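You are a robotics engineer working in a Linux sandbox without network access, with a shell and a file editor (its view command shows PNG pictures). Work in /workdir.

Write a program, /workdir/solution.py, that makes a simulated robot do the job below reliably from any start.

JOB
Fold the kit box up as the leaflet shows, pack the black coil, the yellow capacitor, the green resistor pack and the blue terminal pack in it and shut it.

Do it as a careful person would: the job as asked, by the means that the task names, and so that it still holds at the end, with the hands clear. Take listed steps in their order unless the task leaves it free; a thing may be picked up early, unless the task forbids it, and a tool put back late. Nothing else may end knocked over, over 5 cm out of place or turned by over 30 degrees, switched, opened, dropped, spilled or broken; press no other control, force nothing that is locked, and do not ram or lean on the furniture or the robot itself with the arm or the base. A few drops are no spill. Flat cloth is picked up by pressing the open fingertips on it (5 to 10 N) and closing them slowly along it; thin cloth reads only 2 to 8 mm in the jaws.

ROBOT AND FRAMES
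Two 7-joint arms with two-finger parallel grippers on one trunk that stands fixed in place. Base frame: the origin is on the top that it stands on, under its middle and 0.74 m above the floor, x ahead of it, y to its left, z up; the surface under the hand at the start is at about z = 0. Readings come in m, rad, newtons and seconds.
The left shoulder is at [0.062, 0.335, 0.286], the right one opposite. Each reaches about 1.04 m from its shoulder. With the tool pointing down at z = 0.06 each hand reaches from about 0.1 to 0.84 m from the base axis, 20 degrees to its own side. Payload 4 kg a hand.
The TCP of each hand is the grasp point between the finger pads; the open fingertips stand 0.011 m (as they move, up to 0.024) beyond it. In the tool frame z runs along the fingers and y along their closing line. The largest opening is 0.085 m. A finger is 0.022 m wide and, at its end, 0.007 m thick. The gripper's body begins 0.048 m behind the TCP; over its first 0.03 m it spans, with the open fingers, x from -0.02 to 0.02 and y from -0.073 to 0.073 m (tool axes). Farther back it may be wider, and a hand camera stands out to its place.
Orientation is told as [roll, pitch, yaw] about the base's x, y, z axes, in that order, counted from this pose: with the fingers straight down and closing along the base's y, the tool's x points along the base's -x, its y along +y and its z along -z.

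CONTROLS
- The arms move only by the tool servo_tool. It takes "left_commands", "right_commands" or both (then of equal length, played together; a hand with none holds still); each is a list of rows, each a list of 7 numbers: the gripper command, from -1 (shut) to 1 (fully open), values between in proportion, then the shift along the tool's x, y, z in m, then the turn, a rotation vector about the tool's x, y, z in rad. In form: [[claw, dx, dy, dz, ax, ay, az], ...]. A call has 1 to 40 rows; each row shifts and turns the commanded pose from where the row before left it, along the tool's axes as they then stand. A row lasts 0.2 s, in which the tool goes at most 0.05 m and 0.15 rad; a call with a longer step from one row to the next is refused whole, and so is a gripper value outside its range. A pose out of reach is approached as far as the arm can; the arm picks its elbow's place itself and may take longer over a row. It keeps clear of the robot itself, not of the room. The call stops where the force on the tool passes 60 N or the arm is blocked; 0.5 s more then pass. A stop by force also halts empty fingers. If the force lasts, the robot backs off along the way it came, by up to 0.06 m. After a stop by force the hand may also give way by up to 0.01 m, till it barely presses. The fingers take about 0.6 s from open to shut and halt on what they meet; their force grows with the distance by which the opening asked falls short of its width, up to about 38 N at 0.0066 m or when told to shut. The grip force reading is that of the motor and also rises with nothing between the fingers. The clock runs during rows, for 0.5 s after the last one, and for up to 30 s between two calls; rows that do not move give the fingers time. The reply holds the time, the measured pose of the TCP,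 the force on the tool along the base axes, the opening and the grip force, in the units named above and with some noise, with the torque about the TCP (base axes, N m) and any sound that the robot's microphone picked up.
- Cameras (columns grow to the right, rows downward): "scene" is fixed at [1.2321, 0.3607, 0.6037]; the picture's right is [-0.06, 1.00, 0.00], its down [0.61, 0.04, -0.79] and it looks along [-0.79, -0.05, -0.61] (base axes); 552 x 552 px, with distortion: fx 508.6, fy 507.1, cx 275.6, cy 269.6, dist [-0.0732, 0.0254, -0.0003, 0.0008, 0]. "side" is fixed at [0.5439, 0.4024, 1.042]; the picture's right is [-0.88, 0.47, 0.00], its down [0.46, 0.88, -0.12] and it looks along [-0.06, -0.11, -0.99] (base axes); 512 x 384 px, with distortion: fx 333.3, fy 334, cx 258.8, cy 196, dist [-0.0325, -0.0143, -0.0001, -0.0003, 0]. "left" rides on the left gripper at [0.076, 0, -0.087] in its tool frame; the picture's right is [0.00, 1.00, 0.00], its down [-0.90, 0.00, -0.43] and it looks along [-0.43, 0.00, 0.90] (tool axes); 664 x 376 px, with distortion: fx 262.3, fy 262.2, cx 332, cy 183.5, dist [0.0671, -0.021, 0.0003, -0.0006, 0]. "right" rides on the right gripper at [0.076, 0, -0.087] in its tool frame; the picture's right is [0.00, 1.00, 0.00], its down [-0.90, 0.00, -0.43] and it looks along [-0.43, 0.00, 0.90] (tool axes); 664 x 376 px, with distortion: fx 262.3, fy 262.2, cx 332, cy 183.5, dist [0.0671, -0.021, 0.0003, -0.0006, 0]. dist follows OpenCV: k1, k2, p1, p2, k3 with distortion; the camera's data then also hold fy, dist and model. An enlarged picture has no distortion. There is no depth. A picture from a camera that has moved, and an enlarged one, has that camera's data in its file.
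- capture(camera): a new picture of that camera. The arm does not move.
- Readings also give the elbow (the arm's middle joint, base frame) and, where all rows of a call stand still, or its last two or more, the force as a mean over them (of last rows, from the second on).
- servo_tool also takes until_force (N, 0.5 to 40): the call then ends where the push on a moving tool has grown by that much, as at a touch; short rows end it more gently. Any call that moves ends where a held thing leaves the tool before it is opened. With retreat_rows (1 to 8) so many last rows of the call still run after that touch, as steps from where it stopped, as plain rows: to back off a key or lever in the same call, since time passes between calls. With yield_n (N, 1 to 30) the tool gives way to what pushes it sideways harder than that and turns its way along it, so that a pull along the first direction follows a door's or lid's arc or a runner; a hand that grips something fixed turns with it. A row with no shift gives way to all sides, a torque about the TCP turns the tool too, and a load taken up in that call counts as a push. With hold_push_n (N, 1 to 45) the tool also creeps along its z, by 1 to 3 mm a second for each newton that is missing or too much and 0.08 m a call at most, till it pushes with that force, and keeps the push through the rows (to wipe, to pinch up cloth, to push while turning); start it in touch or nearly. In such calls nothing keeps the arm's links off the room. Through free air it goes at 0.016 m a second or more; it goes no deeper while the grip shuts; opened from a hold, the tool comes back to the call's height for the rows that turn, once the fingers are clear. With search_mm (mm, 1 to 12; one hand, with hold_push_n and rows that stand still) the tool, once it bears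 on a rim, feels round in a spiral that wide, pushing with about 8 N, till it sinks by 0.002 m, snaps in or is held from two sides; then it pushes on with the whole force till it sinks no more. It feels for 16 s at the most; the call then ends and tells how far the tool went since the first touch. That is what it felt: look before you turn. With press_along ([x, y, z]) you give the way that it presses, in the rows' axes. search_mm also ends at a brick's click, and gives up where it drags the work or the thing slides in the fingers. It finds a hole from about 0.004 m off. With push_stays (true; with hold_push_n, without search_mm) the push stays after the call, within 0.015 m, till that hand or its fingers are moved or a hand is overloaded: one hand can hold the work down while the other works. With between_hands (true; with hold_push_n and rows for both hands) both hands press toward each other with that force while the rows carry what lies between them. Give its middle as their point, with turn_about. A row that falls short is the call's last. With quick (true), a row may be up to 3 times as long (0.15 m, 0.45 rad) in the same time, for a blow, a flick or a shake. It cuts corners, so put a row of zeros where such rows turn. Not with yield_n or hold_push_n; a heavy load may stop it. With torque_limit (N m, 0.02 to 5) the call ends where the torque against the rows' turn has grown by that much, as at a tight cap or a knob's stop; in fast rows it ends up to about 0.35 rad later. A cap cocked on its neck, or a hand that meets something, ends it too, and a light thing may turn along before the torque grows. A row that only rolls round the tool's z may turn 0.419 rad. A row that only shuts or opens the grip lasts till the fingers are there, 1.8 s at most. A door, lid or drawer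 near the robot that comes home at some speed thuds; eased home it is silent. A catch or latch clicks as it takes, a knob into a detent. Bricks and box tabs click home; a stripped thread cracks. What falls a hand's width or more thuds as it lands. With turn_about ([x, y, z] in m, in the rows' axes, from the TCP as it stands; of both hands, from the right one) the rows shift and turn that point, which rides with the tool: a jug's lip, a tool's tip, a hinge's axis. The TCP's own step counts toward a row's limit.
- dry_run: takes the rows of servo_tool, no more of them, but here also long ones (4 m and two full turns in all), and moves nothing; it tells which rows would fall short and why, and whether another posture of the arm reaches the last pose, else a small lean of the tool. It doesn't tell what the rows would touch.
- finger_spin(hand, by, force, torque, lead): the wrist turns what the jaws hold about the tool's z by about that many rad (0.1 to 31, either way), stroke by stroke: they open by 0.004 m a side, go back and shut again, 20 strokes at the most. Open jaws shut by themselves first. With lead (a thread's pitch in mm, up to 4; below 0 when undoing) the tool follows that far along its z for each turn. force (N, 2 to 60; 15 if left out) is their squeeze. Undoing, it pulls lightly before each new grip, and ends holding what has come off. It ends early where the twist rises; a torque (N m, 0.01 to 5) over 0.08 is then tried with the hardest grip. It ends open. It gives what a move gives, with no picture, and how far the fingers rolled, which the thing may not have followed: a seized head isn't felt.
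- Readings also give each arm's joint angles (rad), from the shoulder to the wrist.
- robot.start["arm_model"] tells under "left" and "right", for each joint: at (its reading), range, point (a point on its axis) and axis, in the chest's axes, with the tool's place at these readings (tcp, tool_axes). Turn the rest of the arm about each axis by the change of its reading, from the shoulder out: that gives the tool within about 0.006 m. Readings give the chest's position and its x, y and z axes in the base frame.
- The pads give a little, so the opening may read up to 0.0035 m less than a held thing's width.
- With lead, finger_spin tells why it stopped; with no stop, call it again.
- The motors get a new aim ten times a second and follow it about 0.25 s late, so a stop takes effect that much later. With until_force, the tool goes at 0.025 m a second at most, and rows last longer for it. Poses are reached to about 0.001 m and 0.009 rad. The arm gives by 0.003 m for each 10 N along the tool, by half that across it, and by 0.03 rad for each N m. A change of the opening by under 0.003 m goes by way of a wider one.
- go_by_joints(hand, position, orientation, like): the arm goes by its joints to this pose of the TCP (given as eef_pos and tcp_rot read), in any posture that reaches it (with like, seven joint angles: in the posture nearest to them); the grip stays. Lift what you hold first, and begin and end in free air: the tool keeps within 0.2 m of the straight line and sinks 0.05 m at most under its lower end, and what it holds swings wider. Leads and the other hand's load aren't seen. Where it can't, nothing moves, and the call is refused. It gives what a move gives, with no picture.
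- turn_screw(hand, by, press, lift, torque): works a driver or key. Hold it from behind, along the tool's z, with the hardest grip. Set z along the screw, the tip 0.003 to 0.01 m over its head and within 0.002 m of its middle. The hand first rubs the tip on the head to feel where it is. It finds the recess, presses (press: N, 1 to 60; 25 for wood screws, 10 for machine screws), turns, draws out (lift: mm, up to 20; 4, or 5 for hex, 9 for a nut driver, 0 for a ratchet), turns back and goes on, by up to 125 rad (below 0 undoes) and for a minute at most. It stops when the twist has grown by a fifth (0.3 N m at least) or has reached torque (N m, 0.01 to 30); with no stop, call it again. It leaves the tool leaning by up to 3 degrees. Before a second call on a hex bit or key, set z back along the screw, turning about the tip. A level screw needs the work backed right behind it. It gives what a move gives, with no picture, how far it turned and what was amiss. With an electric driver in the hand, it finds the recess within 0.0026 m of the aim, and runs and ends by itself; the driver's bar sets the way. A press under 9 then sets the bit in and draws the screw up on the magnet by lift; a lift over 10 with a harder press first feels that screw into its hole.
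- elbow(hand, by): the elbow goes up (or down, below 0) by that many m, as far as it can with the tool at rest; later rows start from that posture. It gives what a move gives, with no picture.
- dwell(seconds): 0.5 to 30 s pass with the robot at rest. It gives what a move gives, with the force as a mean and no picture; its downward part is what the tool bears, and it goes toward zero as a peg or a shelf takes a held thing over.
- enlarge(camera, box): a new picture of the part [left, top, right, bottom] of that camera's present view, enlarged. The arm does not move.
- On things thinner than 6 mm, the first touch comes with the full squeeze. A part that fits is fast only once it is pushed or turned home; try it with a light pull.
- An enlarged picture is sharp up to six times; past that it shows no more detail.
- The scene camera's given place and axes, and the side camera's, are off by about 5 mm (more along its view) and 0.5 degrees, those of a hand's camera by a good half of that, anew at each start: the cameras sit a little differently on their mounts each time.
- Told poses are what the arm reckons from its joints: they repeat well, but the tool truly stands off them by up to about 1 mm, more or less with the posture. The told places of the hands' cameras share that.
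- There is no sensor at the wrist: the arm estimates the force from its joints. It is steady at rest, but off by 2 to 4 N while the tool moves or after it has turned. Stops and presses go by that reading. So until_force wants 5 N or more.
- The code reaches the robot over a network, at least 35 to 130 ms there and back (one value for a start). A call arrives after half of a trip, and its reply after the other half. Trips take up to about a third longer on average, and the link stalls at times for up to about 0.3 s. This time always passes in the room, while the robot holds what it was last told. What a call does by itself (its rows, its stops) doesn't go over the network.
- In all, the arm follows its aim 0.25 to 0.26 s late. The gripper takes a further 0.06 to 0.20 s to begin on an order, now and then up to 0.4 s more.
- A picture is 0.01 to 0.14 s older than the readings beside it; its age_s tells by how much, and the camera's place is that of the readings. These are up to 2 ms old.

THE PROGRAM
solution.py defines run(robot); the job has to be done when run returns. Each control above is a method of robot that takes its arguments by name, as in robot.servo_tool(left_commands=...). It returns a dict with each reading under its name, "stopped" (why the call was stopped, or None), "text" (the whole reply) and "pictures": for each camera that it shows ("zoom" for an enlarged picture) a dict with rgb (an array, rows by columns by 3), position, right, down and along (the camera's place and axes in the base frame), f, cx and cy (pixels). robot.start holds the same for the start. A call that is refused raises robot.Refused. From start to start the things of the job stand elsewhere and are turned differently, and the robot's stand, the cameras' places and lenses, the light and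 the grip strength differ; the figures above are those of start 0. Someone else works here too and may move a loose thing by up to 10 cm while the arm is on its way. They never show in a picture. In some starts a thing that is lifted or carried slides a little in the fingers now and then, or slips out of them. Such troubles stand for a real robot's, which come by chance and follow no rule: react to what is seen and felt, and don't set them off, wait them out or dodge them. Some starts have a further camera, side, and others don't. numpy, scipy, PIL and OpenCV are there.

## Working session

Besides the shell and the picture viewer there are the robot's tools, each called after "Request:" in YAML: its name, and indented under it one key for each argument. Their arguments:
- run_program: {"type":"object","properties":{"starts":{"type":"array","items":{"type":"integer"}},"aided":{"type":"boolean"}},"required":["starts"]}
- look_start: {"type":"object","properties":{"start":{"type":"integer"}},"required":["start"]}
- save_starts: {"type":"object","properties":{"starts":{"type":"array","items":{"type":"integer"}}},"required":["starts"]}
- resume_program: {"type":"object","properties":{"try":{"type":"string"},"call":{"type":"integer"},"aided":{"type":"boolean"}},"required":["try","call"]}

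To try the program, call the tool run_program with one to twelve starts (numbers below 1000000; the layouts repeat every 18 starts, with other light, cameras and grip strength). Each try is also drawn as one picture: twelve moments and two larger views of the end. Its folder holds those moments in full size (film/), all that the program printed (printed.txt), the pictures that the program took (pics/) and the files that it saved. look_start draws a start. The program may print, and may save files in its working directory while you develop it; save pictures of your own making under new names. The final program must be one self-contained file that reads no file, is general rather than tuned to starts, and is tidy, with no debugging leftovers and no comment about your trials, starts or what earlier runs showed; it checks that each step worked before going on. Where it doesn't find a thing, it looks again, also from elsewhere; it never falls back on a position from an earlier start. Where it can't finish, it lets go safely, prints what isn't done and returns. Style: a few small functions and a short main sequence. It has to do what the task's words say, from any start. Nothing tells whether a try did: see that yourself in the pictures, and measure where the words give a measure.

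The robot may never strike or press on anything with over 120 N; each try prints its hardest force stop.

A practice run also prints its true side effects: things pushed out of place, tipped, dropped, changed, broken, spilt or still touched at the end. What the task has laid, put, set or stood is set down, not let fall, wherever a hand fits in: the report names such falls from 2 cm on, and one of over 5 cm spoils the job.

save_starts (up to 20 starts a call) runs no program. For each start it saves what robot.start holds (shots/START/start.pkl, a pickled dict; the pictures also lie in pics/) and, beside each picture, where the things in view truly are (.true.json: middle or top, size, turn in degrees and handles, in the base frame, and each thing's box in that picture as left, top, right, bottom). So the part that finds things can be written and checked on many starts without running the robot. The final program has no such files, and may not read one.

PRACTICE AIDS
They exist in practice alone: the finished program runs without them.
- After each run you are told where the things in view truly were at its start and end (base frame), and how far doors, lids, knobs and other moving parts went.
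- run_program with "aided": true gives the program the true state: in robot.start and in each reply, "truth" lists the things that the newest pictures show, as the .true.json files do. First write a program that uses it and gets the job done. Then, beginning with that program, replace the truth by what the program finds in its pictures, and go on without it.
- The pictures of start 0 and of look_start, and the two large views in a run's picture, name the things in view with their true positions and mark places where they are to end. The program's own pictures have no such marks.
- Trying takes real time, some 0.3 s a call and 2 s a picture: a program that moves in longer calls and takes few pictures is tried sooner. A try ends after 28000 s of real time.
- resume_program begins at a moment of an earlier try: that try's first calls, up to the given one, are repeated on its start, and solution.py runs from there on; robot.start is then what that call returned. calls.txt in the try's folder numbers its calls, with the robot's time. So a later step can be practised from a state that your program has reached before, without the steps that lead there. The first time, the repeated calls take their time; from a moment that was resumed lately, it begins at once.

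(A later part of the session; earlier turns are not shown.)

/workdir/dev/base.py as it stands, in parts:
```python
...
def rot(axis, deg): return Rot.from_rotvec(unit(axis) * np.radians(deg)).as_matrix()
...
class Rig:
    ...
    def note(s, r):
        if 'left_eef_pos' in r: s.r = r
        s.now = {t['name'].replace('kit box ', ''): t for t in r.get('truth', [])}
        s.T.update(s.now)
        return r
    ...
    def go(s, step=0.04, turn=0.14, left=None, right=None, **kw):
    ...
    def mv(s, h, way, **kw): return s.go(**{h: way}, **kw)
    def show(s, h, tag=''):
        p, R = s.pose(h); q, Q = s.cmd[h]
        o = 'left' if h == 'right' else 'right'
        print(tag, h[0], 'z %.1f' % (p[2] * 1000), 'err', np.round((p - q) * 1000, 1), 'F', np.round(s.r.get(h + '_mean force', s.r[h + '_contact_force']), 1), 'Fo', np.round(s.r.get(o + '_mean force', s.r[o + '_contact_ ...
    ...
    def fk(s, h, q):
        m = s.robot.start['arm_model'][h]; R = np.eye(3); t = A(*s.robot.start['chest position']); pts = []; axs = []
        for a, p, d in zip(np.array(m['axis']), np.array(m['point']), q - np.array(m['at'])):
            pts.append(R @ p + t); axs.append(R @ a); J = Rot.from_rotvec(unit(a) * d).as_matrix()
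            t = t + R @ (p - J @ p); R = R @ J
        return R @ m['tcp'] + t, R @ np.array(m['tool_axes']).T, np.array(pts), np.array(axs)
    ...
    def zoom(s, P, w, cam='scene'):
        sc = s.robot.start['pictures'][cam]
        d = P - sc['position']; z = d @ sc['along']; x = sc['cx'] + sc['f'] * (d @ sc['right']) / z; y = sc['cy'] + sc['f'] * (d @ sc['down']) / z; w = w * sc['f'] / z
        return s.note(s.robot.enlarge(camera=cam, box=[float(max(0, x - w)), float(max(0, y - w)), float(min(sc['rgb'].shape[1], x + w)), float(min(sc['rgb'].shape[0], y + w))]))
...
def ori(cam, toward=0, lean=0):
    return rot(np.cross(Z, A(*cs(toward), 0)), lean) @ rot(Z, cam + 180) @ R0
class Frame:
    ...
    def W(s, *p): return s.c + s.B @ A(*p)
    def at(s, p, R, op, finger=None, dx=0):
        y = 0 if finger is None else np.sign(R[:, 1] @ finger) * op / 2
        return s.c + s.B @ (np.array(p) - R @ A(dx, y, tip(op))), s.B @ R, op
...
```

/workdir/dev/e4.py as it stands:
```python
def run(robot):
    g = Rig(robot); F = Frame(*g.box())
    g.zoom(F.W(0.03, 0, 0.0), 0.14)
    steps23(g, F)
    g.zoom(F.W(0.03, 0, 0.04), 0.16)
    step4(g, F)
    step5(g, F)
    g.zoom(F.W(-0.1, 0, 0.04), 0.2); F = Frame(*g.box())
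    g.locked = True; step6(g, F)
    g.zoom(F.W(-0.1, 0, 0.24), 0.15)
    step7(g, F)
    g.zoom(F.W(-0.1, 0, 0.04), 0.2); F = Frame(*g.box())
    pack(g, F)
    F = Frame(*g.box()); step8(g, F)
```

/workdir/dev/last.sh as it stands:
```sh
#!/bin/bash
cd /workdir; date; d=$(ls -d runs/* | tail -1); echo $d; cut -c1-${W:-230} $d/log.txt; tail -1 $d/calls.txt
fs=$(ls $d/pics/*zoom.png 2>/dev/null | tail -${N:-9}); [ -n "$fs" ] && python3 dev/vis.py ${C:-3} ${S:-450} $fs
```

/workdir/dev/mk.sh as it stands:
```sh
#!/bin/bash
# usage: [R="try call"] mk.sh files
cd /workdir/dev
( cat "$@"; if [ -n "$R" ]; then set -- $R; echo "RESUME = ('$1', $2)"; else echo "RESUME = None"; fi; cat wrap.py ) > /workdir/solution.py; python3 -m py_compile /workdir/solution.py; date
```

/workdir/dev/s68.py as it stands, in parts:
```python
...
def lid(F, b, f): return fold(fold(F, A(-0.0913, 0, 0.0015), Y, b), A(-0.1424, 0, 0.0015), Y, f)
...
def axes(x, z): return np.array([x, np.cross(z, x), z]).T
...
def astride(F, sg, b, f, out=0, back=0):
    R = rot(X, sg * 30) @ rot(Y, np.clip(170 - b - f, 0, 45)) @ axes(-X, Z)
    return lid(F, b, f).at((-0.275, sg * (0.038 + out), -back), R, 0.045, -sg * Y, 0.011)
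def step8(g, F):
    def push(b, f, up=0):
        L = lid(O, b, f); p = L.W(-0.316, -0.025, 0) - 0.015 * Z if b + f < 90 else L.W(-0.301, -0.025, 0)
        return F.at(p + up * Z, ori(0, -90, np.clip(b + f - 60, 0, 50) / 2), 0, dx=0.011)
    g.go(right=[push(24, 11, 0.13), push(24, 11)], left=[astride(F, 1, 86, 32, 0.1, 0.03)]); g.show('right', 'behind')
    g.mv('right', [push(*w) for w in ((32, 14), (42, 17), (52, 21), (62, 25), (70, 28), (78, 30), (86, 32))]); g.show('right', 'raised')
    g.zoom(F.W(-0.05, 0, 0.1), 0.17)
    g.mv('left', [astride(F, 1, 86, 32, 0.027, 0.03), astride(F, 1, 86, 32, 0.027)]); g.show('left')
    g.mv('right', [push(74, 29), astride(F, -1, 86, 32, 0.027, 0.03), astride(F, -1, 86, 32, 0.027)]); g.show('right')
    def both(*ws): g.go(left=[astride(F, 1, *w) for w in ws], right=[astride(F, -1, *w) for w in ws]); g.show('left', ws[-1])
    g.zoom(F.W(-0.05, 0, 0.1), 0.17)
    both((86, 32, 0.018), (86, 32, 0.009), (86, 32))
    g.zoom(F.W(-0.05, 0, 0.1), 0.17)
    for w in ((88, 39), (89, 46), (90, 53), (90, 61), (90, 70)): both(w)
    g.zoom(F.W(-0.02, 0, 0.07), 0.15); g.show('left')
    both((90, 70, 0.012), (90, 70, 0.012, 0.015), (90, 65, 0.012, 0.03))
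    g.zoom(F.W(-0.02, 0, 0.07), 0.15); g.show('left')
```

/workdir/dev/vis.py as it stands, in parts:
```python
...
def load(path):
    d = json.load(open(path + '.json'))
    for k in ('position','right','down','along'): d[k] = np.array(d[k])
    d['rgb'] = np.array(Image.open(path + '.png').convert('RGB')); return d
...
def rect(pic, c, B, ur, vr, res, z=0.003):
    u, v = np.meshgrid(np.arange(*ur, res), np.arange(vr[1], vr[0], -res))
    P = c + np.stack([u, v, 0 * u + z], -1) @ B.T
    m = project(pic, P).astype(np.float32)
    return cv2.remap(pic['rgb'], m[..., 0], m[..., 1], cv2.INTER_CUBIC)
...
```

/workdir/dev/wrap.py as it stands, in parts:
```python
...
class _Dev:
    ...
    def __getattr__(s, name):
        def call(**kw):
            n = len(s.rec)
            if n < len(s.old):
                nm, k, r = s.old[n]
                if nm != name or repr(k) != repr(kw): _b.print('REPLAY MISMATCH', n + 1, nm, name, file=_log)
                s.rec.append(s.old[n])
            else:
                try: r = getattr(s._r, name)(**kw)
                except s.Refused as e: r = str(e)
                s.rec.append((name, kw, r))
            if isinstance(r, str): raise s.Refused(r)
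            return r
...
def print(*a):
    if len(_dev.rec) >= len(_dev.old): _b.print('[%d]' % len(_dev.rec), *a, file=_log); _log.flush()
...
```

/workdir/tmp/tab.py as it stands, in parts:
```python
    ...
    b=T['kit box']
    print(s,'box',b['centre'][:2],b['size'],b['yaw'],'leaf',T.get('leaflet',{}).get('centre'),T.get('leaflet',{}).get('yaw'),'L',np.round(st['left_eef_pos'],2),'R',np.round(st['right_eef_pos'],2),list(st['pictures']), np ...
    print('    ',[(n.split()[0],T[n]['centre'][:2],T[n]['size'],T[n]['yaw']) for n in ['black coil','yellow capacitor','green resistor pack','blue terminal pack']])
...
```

Request:
resume_program:
  try: "028_start13"
  call: 62
  aided: true

```text
start 13: the program ran to its end; ended at 260 s after 45 calls; force stops 0; side effects: none; picture: runs/031_start13/film.png
truly, at the start (base frame, m): kit box middle [0.428, 0.177, 0.002], turned 86.0 degrees; black coil middle [0.666, 0.323, 0.011], turned -84.0 degrees; kit box inside top [0.426, 0.177, 0.003], turned 86.0 degrees; yellow capacitor middle [0.771, 0.206, 0.011], turned -178.0 degrees; green resistor pack middle [0.731, 0.107, 0.009], turned -41.0 degrees; blue terminal pack middle [0.886, 0.166, 0.011], turned 166.0 degrees; leaflet middle [0.405, -0.159, 0.133], turned 173.0 degrees; kit box right side middle [0.437, 0.289, 0.002], turned to 0.0 degrees (shut 90.0, open 0.0); kit box left side middle [0.419, 0.065, 0.002], turned to 0.0 degrees (shut 90.0, open 0.0); kit box right back ear middle [0.32, 0.298, 0.002], turned to 0.0 degrees (shut 90.0, open 0.0); kit box left back ear middle [0.303, 0.074, 0.002], turned to 0.0 degrees (shut 90.0, open 0.0); kit box right front ear middle [0.554, 0.28, 0.002], turned to -0.0 degrees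 (shut 90.0, open 0.0); kit box left front ear middle [0.536, 0.056, 0.002], turned to -0.0 degrees (shut 90.0, open 0.0); kit box back wall middle [0.311, 0.186, 0.002], turned to -0.0 degrees (shut 90.0, open 0.0); kit box left lid wing middle [0.188, 0.093, 0.002], turned to 0.0 degrees (shut 90.0, open 0.0); kit box right lid wing middle [0.204, 0.297, 0.002], turned to 0.0 degrees (shut 90.0, open 0.0)
truly, at the end (base frame, m): kit box middle [0.429, 0.184, 0.002], turned 85.0 degrees; black coil middle [0.399, 0.22, 0.014], turned -140.0 degrees; kit box inside top [0.427, 0.184, 0.003], turned 85.0 degrees; yellow capacitor middle [0.7, 0.191, 0.011], turned 169.0 degrees; green resistor pack middle [0.393, 0.151, 0.012], turned 40.0 degrees; blue terminal pack middle [0.469, 0.216, 0.014], turned -139.0 degrees; kit box left lid wing middle [0.421, 0.101, 0.065], turned to 87.1 degrees (shut 90.0, open 0.0); kit box right lid wing middle [0.434, 0.267, 0.065], turned to 87.2 degrees (shut 90.0, open 0.0); kit box lid middle [0.417, 0.185, 0.082], turned to 71.4 degrees (shut 90.0, open 0.0); kit box left side middle [0.422, 0.097, 0.027], turned to 88.9 degrees (shut 90.0, open 0.0); kit box right side middle [0.436, 0.27, 0.027], turned to 88.9 degrees (shut 90.0, open 0.0); kit box lid flap middle [0.518, 0.176, 0.105], turned to 41.7 degrees (shut 90.0, open 0.0); kit box left front ear middle [0.512, 0.119, 0.028], turned to 89.6 degrees (shut 90.0, open 0.0); kit box right front ear middle [0.522, 0.234, 0.028], turned to 89.6 degrees (shut 90.0, open 0.0); kit box wall top middle [0.517, 0.176, 0.053], turned to 83.3 degrees (shut 90.0, open 0.0); kit box left back ear middle [0.336, 0.133, 0.028], turned to 89.5 degrees (shut 90.0, open 0.0)
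truly, parts that move: kit box right side turns from 90 (shut) to 0 (open) degrees: 0 at the start, 0 to 88.9 on the way, 88.9 at the end; kit box left side turns from 90 (shut) to 0 (open) degrees: 0 at the start, 0 to 89 on the way, 88.9 at the end; kit box right back ear turns from 90 (shut) to 0 (open) degrees: 0 at the start, 0 to 90 on the way, 90 at the end; kit box left back ear turns from 90 (shut) to 0 (open) degrees: 0 at the start, 0 to 90 on the way, 89.5 at the end; kit box right front ear turns from 90 (shut) to 0 (open) degrees: -0 at the start, -0 to 89.6 on the way, 89.6 at the end; kit box left front ear turns from 90 (shut) to 0 (open) degrees: -0 at the start, -0 to 89.6 on the way, 89.6 at the end; kit box back wall turns from 90 (shut) to 0 (open) degrees: -0 at the start, -0 to 89.8 on the way, 89.8 at the end; kit box left lid wing turns from 90 (shut) to 0 (open) degrees: 0 at the start, 0 to 101 on the way, 87.1 at the end
```

```bash
cd /workdir; N=5 C=3 S=450 dev/last.sh
```

```text
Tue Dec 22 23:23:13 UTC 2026
runs/031_start13
[62] off l z 385.9 err [ 0.3 -0.2  1.5] F [ 1.9 -4.7 -2.5] Fo [4. 2. 4.] op 24.8 | 438,183,38 y85 t23 LBE=85 LF=-1 RBE=85 RLW=50
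[63] flap l z 331.1 err [ 0.4 -1.1  0.8] F [ 1.3 -1.8 -1.5] Fo [5. 1. 4.] op 2.9 | 438,183,39 y85 t23 LBE=85 L=17 LF=-1 RLW=50
[64] max l z 299.1 err [ 0.6 -1.1  0.4] F [ 3.3 -2.8  1.4] Fo [3. 2. 3.] op 3.2 | 438,183,40 y85 t24 LBE=85 L=18 LF=91 RLW=50
[64] [-0.592, 0.787, -0.094, 1.834, -0.738, 1.885, -1.826]
[65] off l z 325.8 err [ 0.6 -0.4  0.7] F [ 0.8 -2.4 -2.2] Fo [2. 2. 2.] op 24.8 | 438,183,39 y85 t24 LBE=85 LF=42 RBE=85 RLW=50
[66] down r z 323.7 err [ 0.7 -1.   0.9] F [6.2 0.3 4.8] Fo [ 3. -6. -2.] op 40.3 | 430,184,2 y85 t0 LLW=50 LF=42 RBE=84 RLW=50
[69] held l z 29.1 err [ 1.3 -0.9  1.5] F [ 5.  -4.6 -3. ] Fo [5. 0. 5.] op 47.9 | 430,184,2 y85 t0 LLW=50 LF=42
[74] held l z 30.4 err [ 0.6 -0.9  1.1] F [ 2.2 -4.7 -2.7] Fo [5. 0. 5.] op 36.0 | 430,184,2 y85 t0 LBE=84 LLW=50 LF=42
[79] held l z 31.8 err [ 0.9 -0.8  1.2] F [ 3.4 -4.8 -1.8] Fo [6. 0. 5.] op 32.0 | 430,184,2 y85 t0 LBE=84 LLW=50 LF=42
[81]    stopped: stopped in row 8 (left hand): the held thing left the tool; the commanded pose is now the measured one
[85] held l z 30.6 err [1.9 1.4 1.6] F [ 3.3 -4.  -3.2] Fo [7. 0. 5.] op 43.9 | 430,184,2 y85 t0 LBE=84 LLW=50 L=15 LF=42
[89]  l z 121.2 err [1.8 0.5 1. ] F [ 3.1 -3.4 -0.7] Fo [6. 0. 5.] op 51.1 | 430,184,2 y85 t0 BW=32 LBE=84 RBE=84
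[90] behind r z 131.3 err [0.9 0.1 1.2] F [5.6 2.6 5.2] Fo [ 3. -4. -4.] op 0.0 | 430,184,2 y85 t0 BW=32 LBE=84 LLW=50 L=15 LF=42 RBE=84 RLW=50
[91] raised r z 215.6 err [ 0.2 -0.1  0.2] F [ 4.7 -0.4  5.9] Fo [ 3. -4. -4.] op 0.0 | 430,184,2 y85 t0 BW=86 LBE=89 LLW=50 L=32 LF=42 RBE=89 RLW=50
[93]  l z 182.2 err [ 1.4 -1.2  0.7] F [ 1.2 -3.9 -2.5] Fo [ 5. -0.  6.] op 45.7 | 430,184,2 y85 t0 BW=86 LBE=89 LLW=50 L=32 LF=42 RBE=89 RLW=50
[94]  r z 181.5 err [ 0.9 -0.3  0. ] F [ 6.  -0.4  5. ] Fo [ 1. -4. -6.] op 44.6 | 430,184,2 y85 t0 BW=86 LBE=89 LLW=50 L=32 LF=42 RBE=89 RLW=50
[96] (86, 32) l z 182.1 err [2.4 2.3 0.6] F [ 4.2  0.1 -3.4] Fo [ 4. -7.  7.] op 46.4 | 430,182,2 y85 t0 BW=86 LBE=89 LLW=100 L=32 LF=42 RBE=89 RLW=90
[98] (88, 39) l z 171.3 err [3.  2.1 0.7] F [ 1.8  0.2 -2.4] Fo [ 4. -6.  6.] op 46.4 | 429,182,2 y85 t0 BW=90 LBE=90 LLW=100 L=37 LF=42 RBE=90 RLW=92
[99] (89, 46) l z 157.7 err [2.8 2.2 0.7] F [ 1.6  0.2 -2.7] Fo [ 5. -6.  8.] op 46.4 | 429,182,2 y85 t0 LBE=90 LLW=101 L=44 LF=42 RBE=90 RLW=92
[100] (90, 53) l z 142.3 err [2.5 2.2 0.4] F [ 2.4 -0.4 -2.9] Fo [ 4. -5.  6.] op 46.4 | 429,183,2 y85 t0 LBE=90 LLW=100 L=52 LF=42 RBE=90 RLW=92
[101] (90, 61) l z 126.0 err [3.  2.3 0.6] F [ 1.6 -0.8 -2.6] Fo [ 4. -5.  8.] op 46.4 | 430,183,2 y85 t0 LLW=100 L=60 LF=42 RLW=93
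[102]    stopped: stopped in row 1 (left hand): the held thing left the tool; the commanded pose is now the measured one
[103]    stopped: stopped in row 1 (left hand): the held thing left the tool; the commanded pose is now the measured one
[104] (90, 70) l z 106.1 err [1.  1.7 0.4] F [ 3.3  1.  -2.4] Fo [ 4. -6.  5.] op 46.4 | 429,184,2 y85 t0 LLW=98 L=71 LF=42 RLW=97
[105]  l z 106.1 err [1.  1.7 0.4] F [ 3.3  1.  -2.4] Fo [ 4. -6.  5.] op 46.4 | 429,184,2 y85 t0 LLW=98 L=72 LF=42 RLW=97
[106] (90, 65, 0.012, 0.03) l z 143.8 err [-1.1 -2.1 -0.1] F [ 2.6 -5.3 -2.9] Fo [5. 0. 6.] op 45.4 | 429,184,2 y85 t0 LBE=90 LLW=87 L=71 LF=42 RLW=87
[107]  l z 143.8 err [-1.1 -2.1 -0.1] F [ 2.6 -5.3 -2.9] Fo [5. 0. 6.] op 45.4 | 429,184,2 y85 t0 LBE=90 LLW=87 L=71 LF=42 RLW=87
107 259.6 s enlarge
```

View /workdir/tmp/a.png

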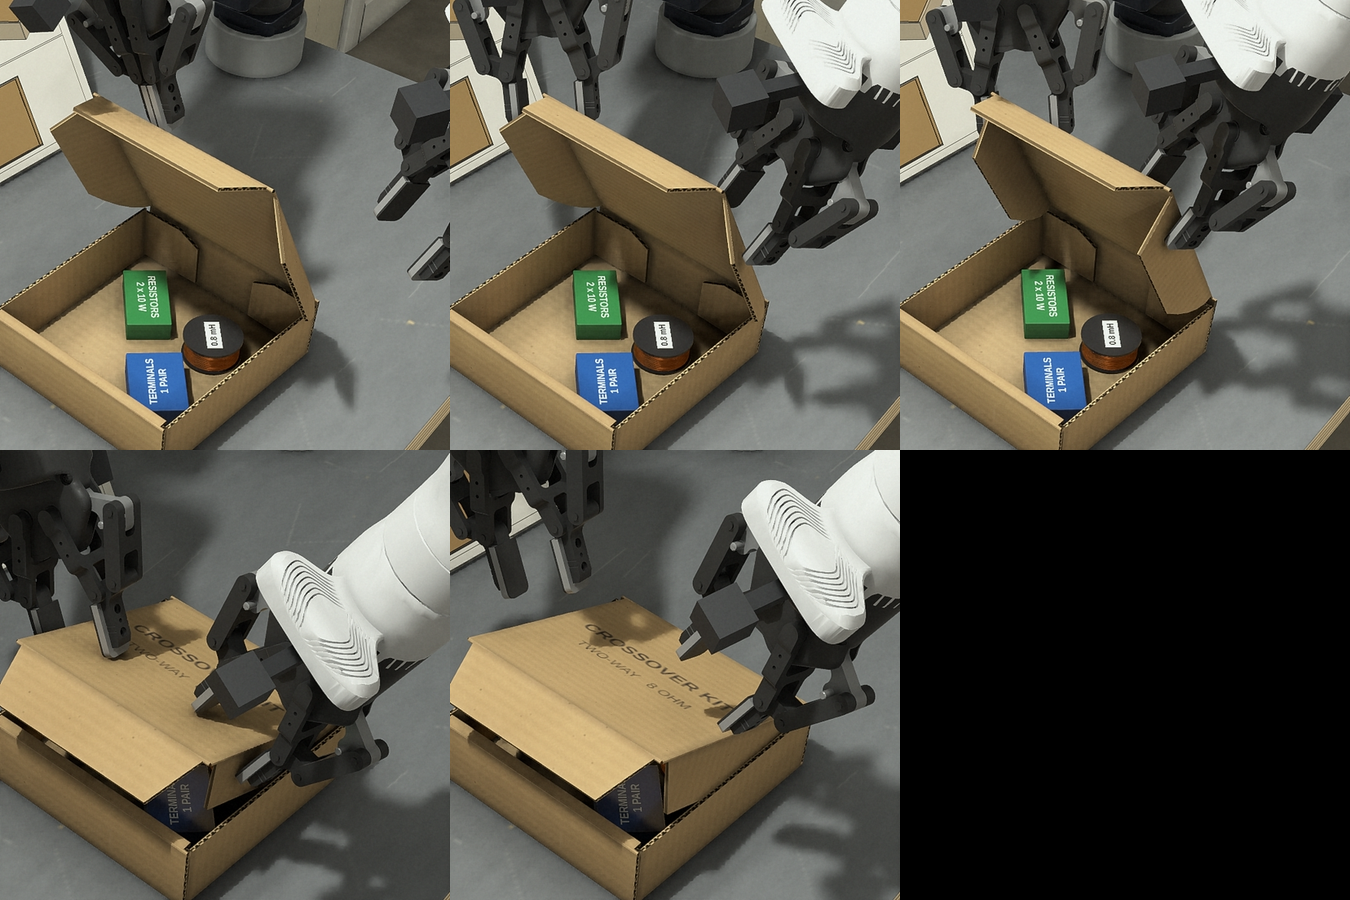

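```bash
cd /workdir/dev; cat >> s68.py <<'E'
def step9(g, F):
    K = lambda u, z: F.at((u, 0, z), ori(0, -90, 15), 0, dx=0.011)
    T = lambda f, out=0, back=0: lid(F, 90, f).at((-0.316 + 0.05 - out, 0, -back), rot(Y, 30) @ axes(Y, Z), 0.045, X)
    g.go(right=[K(-0.02, 0.16), K(-0.105, 0.12), K(-0.105, 0.035), K(-0.094, 0.035)], left=[astride(F, 1, 90, 65, 0.012, 0.03)] * 5 + [T(71, 0.036, 0.04), T(71, 0.036)]); g.show('left')
    g.mv('left', [T(71, o) for o in (0.027, 0.018, 0.009, 0)]); g.show('left')
    g.zoom(F.W(0, 0, 0.07), 0.15)
    for f in (74, 77, 80): g.mv('left', [T(f)]); g.show('left', f)
    g.mv('left', [T(80, 0.012), T(80, 0.012, 0.04)]); g.show('left', 'off')
    g.zoom(F.W(0, 0, 0.07), 0.15)
    P = lambda z: F.at((0.06, 0, z), ori(90), 0)
    g.mv('left', [P(0.1)] * 3)
    for z in (0.07, 0.06, 0.055, 0.05, 0.045, 0.1): g.mv('left', [P(z)] * 2); g.show('left', z)
    g.go(left=[F.at((0, 0.15, 0.25), ori(90), 0)], right=[K(-0.11, 0.035), K(-0.11, 0.2)]); g.zoom(F.W(0, 0, 0.04), 0.15); g.show('left')
    g.note(g.robot.dwell(seconds=20)); g.show('left')
E
echo "    step9(g, F)" >> e4.py
python3 - <<'E'
s=open('/workdir/dev/wrap.py').read()
s=s.replace("                s.rec.append(s.old[n])\n","                if n == len(s.old) - 1 and not isinstance(r, str):\n                    q = s._r.start\n                    for h in ('left', 'right'):\n                        if h + '_eef_pos' in r and np.linalg.norm(np.subtract(q[h + '_eef_pos'], r[h + '_eef_pos'])) > 0.004: _b.print('DIVERGED', h, q[h + '_eef_pos'], r[h + '_eef_pos'])\n                s.rec.append(s.old[n])\n")
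open('/workdir/dev/wrap.py','w').write(s)
E
sed -i 's/sg \* (0.038 + out)/sg * (0.034 + out)/; s/0\.027, 0\.03)/0.031, 0.03)/g; s/32, 0\.027)/32, 0.031)/g' s68.py
R="031_start13 80" ./mk.sh base.py s25.py s68.py e4.py
```

```text
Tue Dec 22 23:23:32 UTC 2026
```

Request:
resume_program:
  try: "031_start13"
  call: 80
  aided: true

```text
start 13: the program ran to its end; ended at 297 s after 44 calls; force stops 0; side effects: none; picture: runs/032_start13/film.png
truly, at the start (base frame, m): kit box middle [0.428, 0.177, 0.002], turned 86.0 degrees; black coil middle [0.666, 0.323, 0.011], turned -84.0 degrees; kit box inside top [0.426, 0.177, 0.003], turned 86.0 degrees; yellow capacitor middle [0.771, 0.206, 0.011], turned -178.0 degrees; green resistor pack middle [0.731, 0.107, 0.009], turned -41.0 degrees; blue terminal pack middle [0.886, 0.166, 0.011], turned 166.0 degrees; leaflet middle [0.405, -0.159, 0.133], turned 173.0 degrees; kit box right side middle [0.437, 0.289, 0.002], turned to 0.0 degrees (shut 90.0, open 0.0); kit box left side middle [0.419, 0.065, 0.002], turned to 0.0 degrees (shut 90.0, open 0.0); kit box right back ear middle [0.32, 0.298, 0.002], turned to 0.0 degrees (shut 90.0, open 0.0); kit box left back ear middle [0.303, 0.074, 0.002], turned to 0.0 degrees (shut 90.0, open 0.0); kit box right front ear middle [0.554, 0.28, 0.002], turned to -0.0 degrees (shut 90.0, open 0.0); kit box left front ear middle [0.536, 0.056, 0.002], turned to -0.0 degrees (shut 90.0, open 0.0); kit box back wall middle [0.311, 0.186, 0.002], turned to -0.0 degrees (shut 90.0, open 0.0); kit box left lid wing middle [0.188, 0.093, 0.002], turned to 0.0 degrees (shut 90.0, open 0.0); kit box right lid wing middle [0.204, 0.297, 0.002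], turned to 0.0 degrees (shut 90.0, open 0.0)
truly, at the end (base frame, m): kit box middle [0.432, 0.18, 0.002], turned 79.0 degrees; black coil middle [0.406, 0.224, 0.014], turned -146.0 degrees; kit box inside top [0.43, 0.181, 0.003], turned 79.0 degrees; yellow capacitor middle [0.459, 0.144, 0.014], turned 122.0 degrees; green resistor pack middle [0.389, 0.156, 0.012], turned 31.0 degrees; blue terminal pack middle [0.473, 0.206, 0.014], turned -148.0 degrees; kit box back wall middle [0.342, 0.198, 0.027], turned to 89.3 degrees (shut 90.0, open 0.0); kit box left back ear middle [0.334, 0.14, 0.027], turned to 90.2 degrees (shut 90.0, open 0.0); kit box lid middle [0.426, 0.181, 0.049], turned to 92.9 degrees (shut 90.0, open 0.0); kit box right back ear middle [0.357, 0.254, 0.027], turned to 90.2 degrees (shut 90.0, open 0.0); kit box left lid wing middle [0.413, 0.1, 0.029], turned to 87.9 degrees (shut 90.0, open 0.0); kit box left side middle [0.415, 0.095, 0.027], turned to 89.5 degrees (shut 90.0, open 0.0); kit box right lid wing middle [0.445, 0.262, 0.029], turned to 87.9 degrees (shut 90.0, open 0.0); kit box right side middle [0.449, 0.265, 0.027], turned to 89.5 degrees (shut 90.0, open 0.0); kit box wall top middle [0.519, 0.163, 0.053], turned to 83.3 degrees (shut 90.0, open 0.0); kit box lid flap middle [0.511, 0.165, 0.025], turned to 87.2 degrees (shut 90.0, open 0.0)
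truly, parts that move: kit box right side turns from 90 (shut) to 0 (open) degrees: 0 at the start, 0 to 89.5 on the way, 89.5 at the end; kit box left side turns from 90 (shut) to 0 (open) degrees: 0 at the start, 0 to 89.5 on the way, 89.5 at the end; kit box right back ear turns from 90 (shut) to 0 (open) degrees: 0 at the start, 0 to 90.2 on the way, 90.2 at the end; kit box left back ear turns from 90 (shut) to 0 (open) degrees: 0 at the start, 0 to 90.2 on the way, 90.2 at the end; kit box right front ear turns from 90 (shut) to 0 (open) degrees: -0 at the start, -0 to 89.6 on the way, 89.6 at the end; kit box left front ear turns from 90 (shut) to 0 (open) degrees: -0 at the start, -0 to 89.6 on the way, 89.6 at the end; kit box back wall turns from 90 (shut) to 0 (open) degrees: -0 at the start, -0 to 90.5 on the way, 89.3 at the end; kit box left lid wing turns from 90 (shut) to 0 (open) degrees: 0 at the start, 0 to 110.8 on the way, 87.9 at the end
```

```bash
cd /workdir; N=3 C=3 S=480 dev/last.sh
```

```text
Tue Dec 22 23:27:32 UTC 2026
runs/032_start13
[84] held l z 30.3 err [ 1.1 -1.6  1.3] F [ 2.7 -6.9 -2.8] Fo [6. 0. 5.] op 43.9 | 430,184,2 y85 t0 LBE=84 LLW=50 L=15 LF=42
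[88]  l z 121.6 err [ 0.9 -0.8  1.4] F [ 4.3 -5.5 -3.1] Fo [6. 0. 5.] op 51.1 | 430,184,2 y85 t0 BW=32 LBE=84 RBE=84
[89] behind r z 131.1 err [0.7 0.6 1. ] F [5.1 0.  5.5] Fo [ 2. -6. -3.] op 0.0 | 430,184,2 y85 t0 BW=32 LBE=84 LLW=50 L=15 LF=42 RBE=84 RLW=50
[90] raised r z 216.2 err [0.1 0.1 0.8] F [ 3.8 -0.8  5.5] Fo [ 4. -4. -3.] op 0.0 | 430,184,2 y85 t0 BW=86 LBE=89 LLW=50 L=32 LF=42 RBE=89 RLW=50
[92]  l z 182.6 err [ 1.1 -1.4  1.1] F [ 2.8 -4.9 -4.2] Fo [ 4. -1.  6.] op 45.4 | 430,184,2 y85 t0 BW=86 LBE=89 LLW=50 L=32 LF=42 RBE=89 RLW=50
[93]  r z 182.6 err [ 0.6 -0.1  1.1] F [4.5 0.3 6.2] Fo [ 2. -5. -4.] op 44.3 | 430,184,2 y85 t0 BW=86 LBE=89 LLW=50 L=32 LF=42 RBE=89 RLW=50
[95] (86, 32) l z 182.5 err [1.9 2.2 1. ] F [ 3.3  2.1 -3.9] Fo [ 4. -9.  7.] op 46.1 | 430,183,2 y85 t0 BW=86 LBE=89 LLW=105 L=33 LF=42 RBE=89 RLW=105
[97] (88, 39) l z 171.8 err [1.8 2.  1.2] F [ 2.8  1.3 -3.3] Fo [ 3. -6.  7.] op 46.1 | 429,183,2 y85 t0 BW=88 LBE=90 LLW=108 L=39 LF=42 RBE=90 RLW=106
[98] (89, 46) l z 158.3 err [2.3 1.7 1.3] F [ 3.9  0.3 -1.7] Fo [ 3. -5.  6.] op 46.1 | 429,183,2 y85 t0 LBE=90 LLW=110 L=45 LF=42 RBE=90 RLW=106
[99] (90, 53) l z 143.3 err [2.5 1.7 1.4] F [ 3.2  2.2 -3.5] Fo [ 3. -5.  7.] op 46.4 | 429,183,2 y85 t0 LBE=90 LLW=110 L=52 LF=42 RLW=106
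[100] (90, 61) l z 126.9 err [2.5 1.6 1.5] F [ 3.6 -0.7 -2.4] Fo [ 4. -4.  6.] op 46.4 | 429,183,2 y85 t0 LLW=111 L=60 LF=42 RLW=106
[101] (90, 70) l z 106.7 err [2.5 1.7 1. ] F [ 3.2  1.6 -3.5] Fo [ 4. -5.  5.] op 46.4 | 429,183,2 y85 t0 LLW=111 L=70 LF=42 RLW=106
[102]  l z 106.7 err [2.5 1.7 1. ] F [ 3.2  1.6 -3.5] Fo [ 4. -5.  5.] op 46.4 | 429,183,2 y85 t0 LLW=111 L=70 LF=42 RLW=106
[103]    stopped: stopped in row 3 (left hand): the held thing left the tool; the commanded pose is now the measured one
[104] (90, 65, 0.012, 0.03) l z 143.5 err [ 0.3 -0.5 -0.4] F [ 0.2 -5.7 -3.8] Fo [ 4. -1.  4.] op 45.4 | 430,184,2 y85 t0 LBE=89 LLW=87 L=63 LF=42 RLW=87
[105]  l z 143.5 err [ 0.3 -0.5 -0.4] F [ 0.2 -5.7 -3.8] Fo [ 4. -1.  4.] op 45.4 | 430,184,2 y85 t0 LBE=89 LLW=87 L=63 LF=42 RLW=87
[106]  l z 123.4 err [ 0.7 -1.  -0. ] F [ 0.8 -3.6 -1.1] Fo [6. 0. 6.] op 45.4 | 431,180,2 y75 t0 BW=90 LBE=90 L=70 LF=46 RBE=90
[107]  l z 112.3 err [3.7 0.5 0.6] F [ 8.8 -1.8  0.8] Fo [3. 1. 6.] op 46.1 | 429,180,2 y75 t0 BW=88 LBE=89 L=74 LF=111 RBE=89 RLW=87
[109] 74 l z 105.4 err [ 2.6 -0.6  1.3] F [ 5.  -4.6  1.4] Fo [2. 0. 6.] op 46.1 | 429,180,2 y75 t0 BW=88 LBE=89 L=76 LF=113 RBE=89 RLW=87
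[110] 77 l z 97.4 err [ 2.5 -0.7  1. ] F [ 4.8 -6.1  0.1] Fo [3. 0. 5.] op 46.1 | 429,180,2 y75 t0 BW=88 LBE=90 L=78 LF=114 RBE=90 RLW=87
[111] 80 l z 89.7 err [ 2.3 -0.4  1.1] F [ 7.1 -4.8  0.5] Fo [ 3. -0.  6.] op 46.1 | 429,180,2 y75 t0 BW=89 LBE=90 L=81 LF=115 RBE=90
[112] off l z 130.4 err [ 1.3 -0.5  0.3] F [ 5.1 -2.1 -1.5] Fo [ 3. -0.  6.] op 45.4 | 431,180,2 y76 t0 BW=88 LBE=89 L=69 LF=89 RBE=89 RLW=87
[115]    stopped: stopped in row 2 (left hand): the held thing left the tool; the commanded pose is now the measured one
[116] 0.07 l z 95.1 err [ 0.8 -0.2  0.7] F [ 2.8 -4.1 -2.4] Fo [6. 0. 6.] op 0.0 | 432,180,2 y79 t0 BW=89 LBE=90 L=86 LF=92 RBE=90
[117] 0.06 l z 85.5 err [ 0.  -0.1  1.1] F [ 2.6 -3.2  0.8] Fo [ 6. -0.  5.] op 0.0 | 432,180,2 y79 t0 BW=89 LBE=90 L=88 LF=91 RBE=90
[118] 0.055 l z 80.8 err [ 0.2 -0.2  1.4] F [ 3.4 -4.8  0.6] Fo [ 6. -1.  5.] op 0.0 | 432,180,2 y79 t0 BW=89 LBE=90 L=90 LF=90 RBE=90
[119] 0.05 l z 75.6 err [0.6 0.  1.2] F [ 2.7 -3.2  1.2] Fo [ 6. -0.  5.] op 0.0 | 432,180,2 y79 t0 BW=89 LBE=90 L=92 LF=88 RBE=90
[120] 0.045 l z 72.1 err [ 0.7 -0.3  2.7] F [ 3.3 -3.5  3.2] Fo [ 6. -0.  5.] op 0.0 | 432,180,2 y79 t0 BW=89 LBE=90 L=93 LF=87 RBE=90
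[121] 0.1 l z 125.2 err [ 0.2 -0.4  0.8] F [ 2.6 -3.2 -1.8] Fo [ 6. -1.  5.] op 0.0 | 432,180,2 y79 t0 BW=89 LBE=90 L=93 LF=87 RBE=90
[123]  l z 275.6 err [-0.3 -0.5  1.2] F [ 2.4 -3.5 -3. ] Fo [ 6. -0.  6.] op 0.0 | 432,180,2 y79 t0 BW=89 LBE=90 LLW=88 L=93 LF=87 RBE=90 RLW=88
[124]  l z 275.0 err [ 0.  -0.9  0.6] F [ 1.8 -4.3 -1.9] Fo [ 6. -0.  7.] op 0.0 | 432,180,2 y79 t0 BW=89 LBE=90 LLW=88 L=93 LF=87 RBE=90 RLW=88
124 297.1 s dwell
```

View /workdir/tmp/a.png

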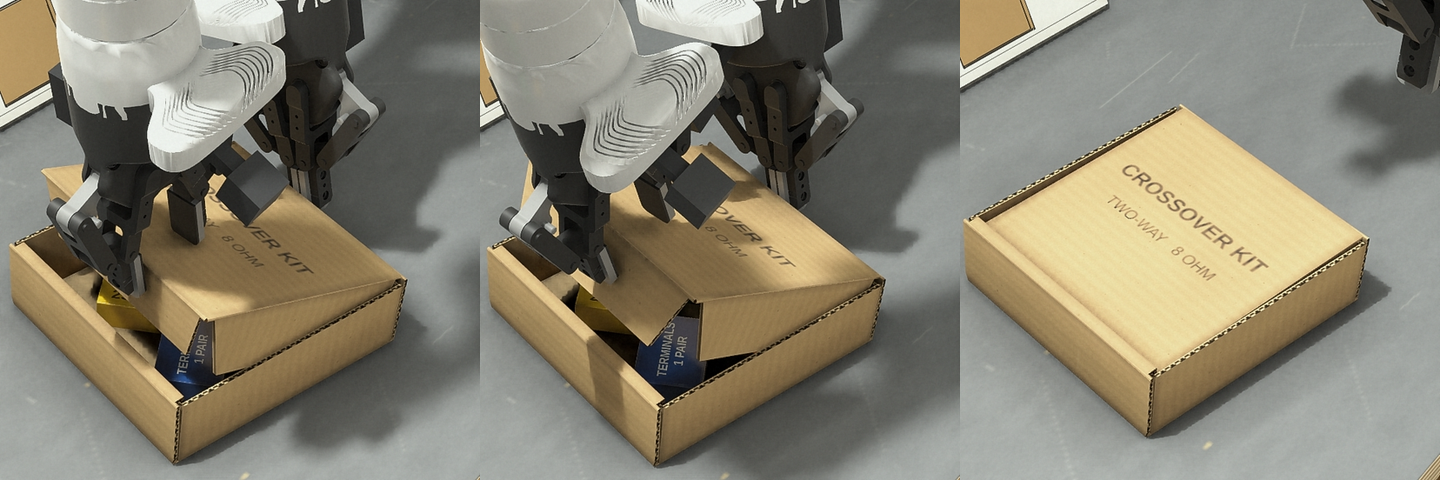

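```bash
cd /workdir; mkdir -p keep; cp dev/*.py keep/; cat > tmp/top.py <<'E'
import sys; sys.path.insert(0,'dev')
from vis import *
import pickle,glob
ims=[]
for n in range(18):
    st=pickle.load(open(f'shots/{n}/start.pkl','rb')); P=st['pictures']
    pic=P['scene']
    im=rect(pic,np.zeros(3),np.eye(3),(-0.2,1.1),(-0.55,0.65),0.005,0).copy()
    px=lambda p:(int((p[0]+0.2)/0.005),int((0.65-p[1])/0.005))
    for p in ((0.062,0.335),(0.062,-0.335),(0,0)): cv2.circle(im,px(p),9,(255,0,0),1)
    cv2.putText(im,str(n)+('s' if 'side' in P else ''),(4,18),0,0.6,(255,255,0),2)
    ims.append(im); print(n,np.round(pic['position'],2),pic['rgb'].shape[:2],int(pic['f']),np.round(st['left_eef_pos'],2),np.round(st['right_eef_pos'],2),np.round(st['arm_model']['left']['point'][1],3),np.round(st['chest position'],3))
Image.fromarray(np.vstack([np.hstack(ims[i:i+6]) for i in (0,6,12)])).save('tmp/a.png')
E
python3 tmp/top.py
```

```text
0 [1.23 0.36 0.6 ] (552, 552) 508 [0.49 0.4  0.23] [ 0.37 -0.04  0.33] [0.062 0.335 0.   ] [-0.    -0.     0.286]
1 [1.31 0.04 0.59] (552, 552) 429 [0.48 0.44 0.33] [ 0.38 -0.02  0.28] [0.063 0.335 0.   ] [ 0.    -0.     0.286]
2 [1.26 0.16 0.83] (552, 552) 463 [0.47 0.42 0.29] [ 0.37 -0.05  0.3 ] [0.063 0.334 0.   ] [ 0.    -0.     0.286]
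3 [0.85 0.63 0.87] (552, 552) 516 [0.49 0.52 0.27] [ 0.46 -0.04  0.24] [0.06  0.335 0.   ] [-0.     0.     0.286]
4 [1.18 0.46 0.79] (552, 552) 541 [0.52 0.43 0.26] [ 0.38 -0.01  0.34] [0.062 0.335 0.   ] [ 0.    -0.     0.286]
5 [1.28 0.12 0.59] (552, 552) 526 [0.49 0.36 0.26] [ 0.37 -0.04  0.33] [0.063 0.335 0.   ] [-0.    -0.     0.286]
6 [1.02 0.37 0.85] (552, 552) 475 [0.4  0.38 0.29] [0.38 0.01 0.32] [0.065 0.328 0.   ] [0.    0.    0.286]
7 [1.22 0.57 1.1 ] (552, 552) 688 [0.49 0.4  0.26] [ 0.46 -0.05  0.24] [0.062 0.335 0.   ] [ 0.    -0.     0.286]
8 [1.26 0.5  1.19] (552, 552) 688 [0.45 0.3  0.27] [ 0.46 -0.07  0.24] [0.057 0.334 0.   ] [0.    0.    0.286]
9 [0.95 0.44 0.89] (552, 552) 559 [0.46 0.42 0.23] [ 0.38 -0.02  0.26] [0.063 0.335 0.   ] [0.    0.    0.286]
10 [1.24 0.29 0.69] (552, 552) 432 [0.37 0.28 0.32] [ 0.37 -0.05  0.31] [0.055 0.333 0.   ] [ 0.    -0.     0.286]
11 [1.26 0.72 1.06] (552, 552) 688 [0.44 0.4  0.34] [ 0.38 -0.02  0.32] [0.064 0.334 0.   ] [-0.     0.     0.286]
12 [1.15 0.55 0.81] (552, 552) 578 [0.47 0.42 0.33] [ 0.38 -0.01  0.26] [0.061 0.335 0.   ] [-0.     0.     0.286]
13 [1.09 0.6  0.77] (552, 552) 593 [0.42 0.35 0.32] [ 0.38 -0.01  0.32] [0.065 0.328 0.   ] [0.    0.    0.286]
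14 [0.47 1.11 1.49] (552, 552) 688 [ 0.38 -0.01  0.25] [ 0.42 -0.55  0.29] [0.064 0.333 0.   ] [-0.    -0.     0.286]
15 [1.05 0.71 0.72] (552, 552) 620 [0.46 0.3  0.33] [ 0.46 -0.06  0.24] [0.056 0.334 0.   ] [-0.    -0.     0.286]
16 [1.29 0.63 1.04] (552, 552) 688 [0.55 0.43 0.25] [ 0.38 -0.02  0.3 ] [0.061 0.335 0.   ] [-0.    -0.     0.286]
17 [0.99 0.89 1.1 ] (552, 552) 659 [0.48 0.34 0.28] [ 0.37 -0.08  0.33] [0.064 0.334 0.   ] [0.    0.    0.286]
```

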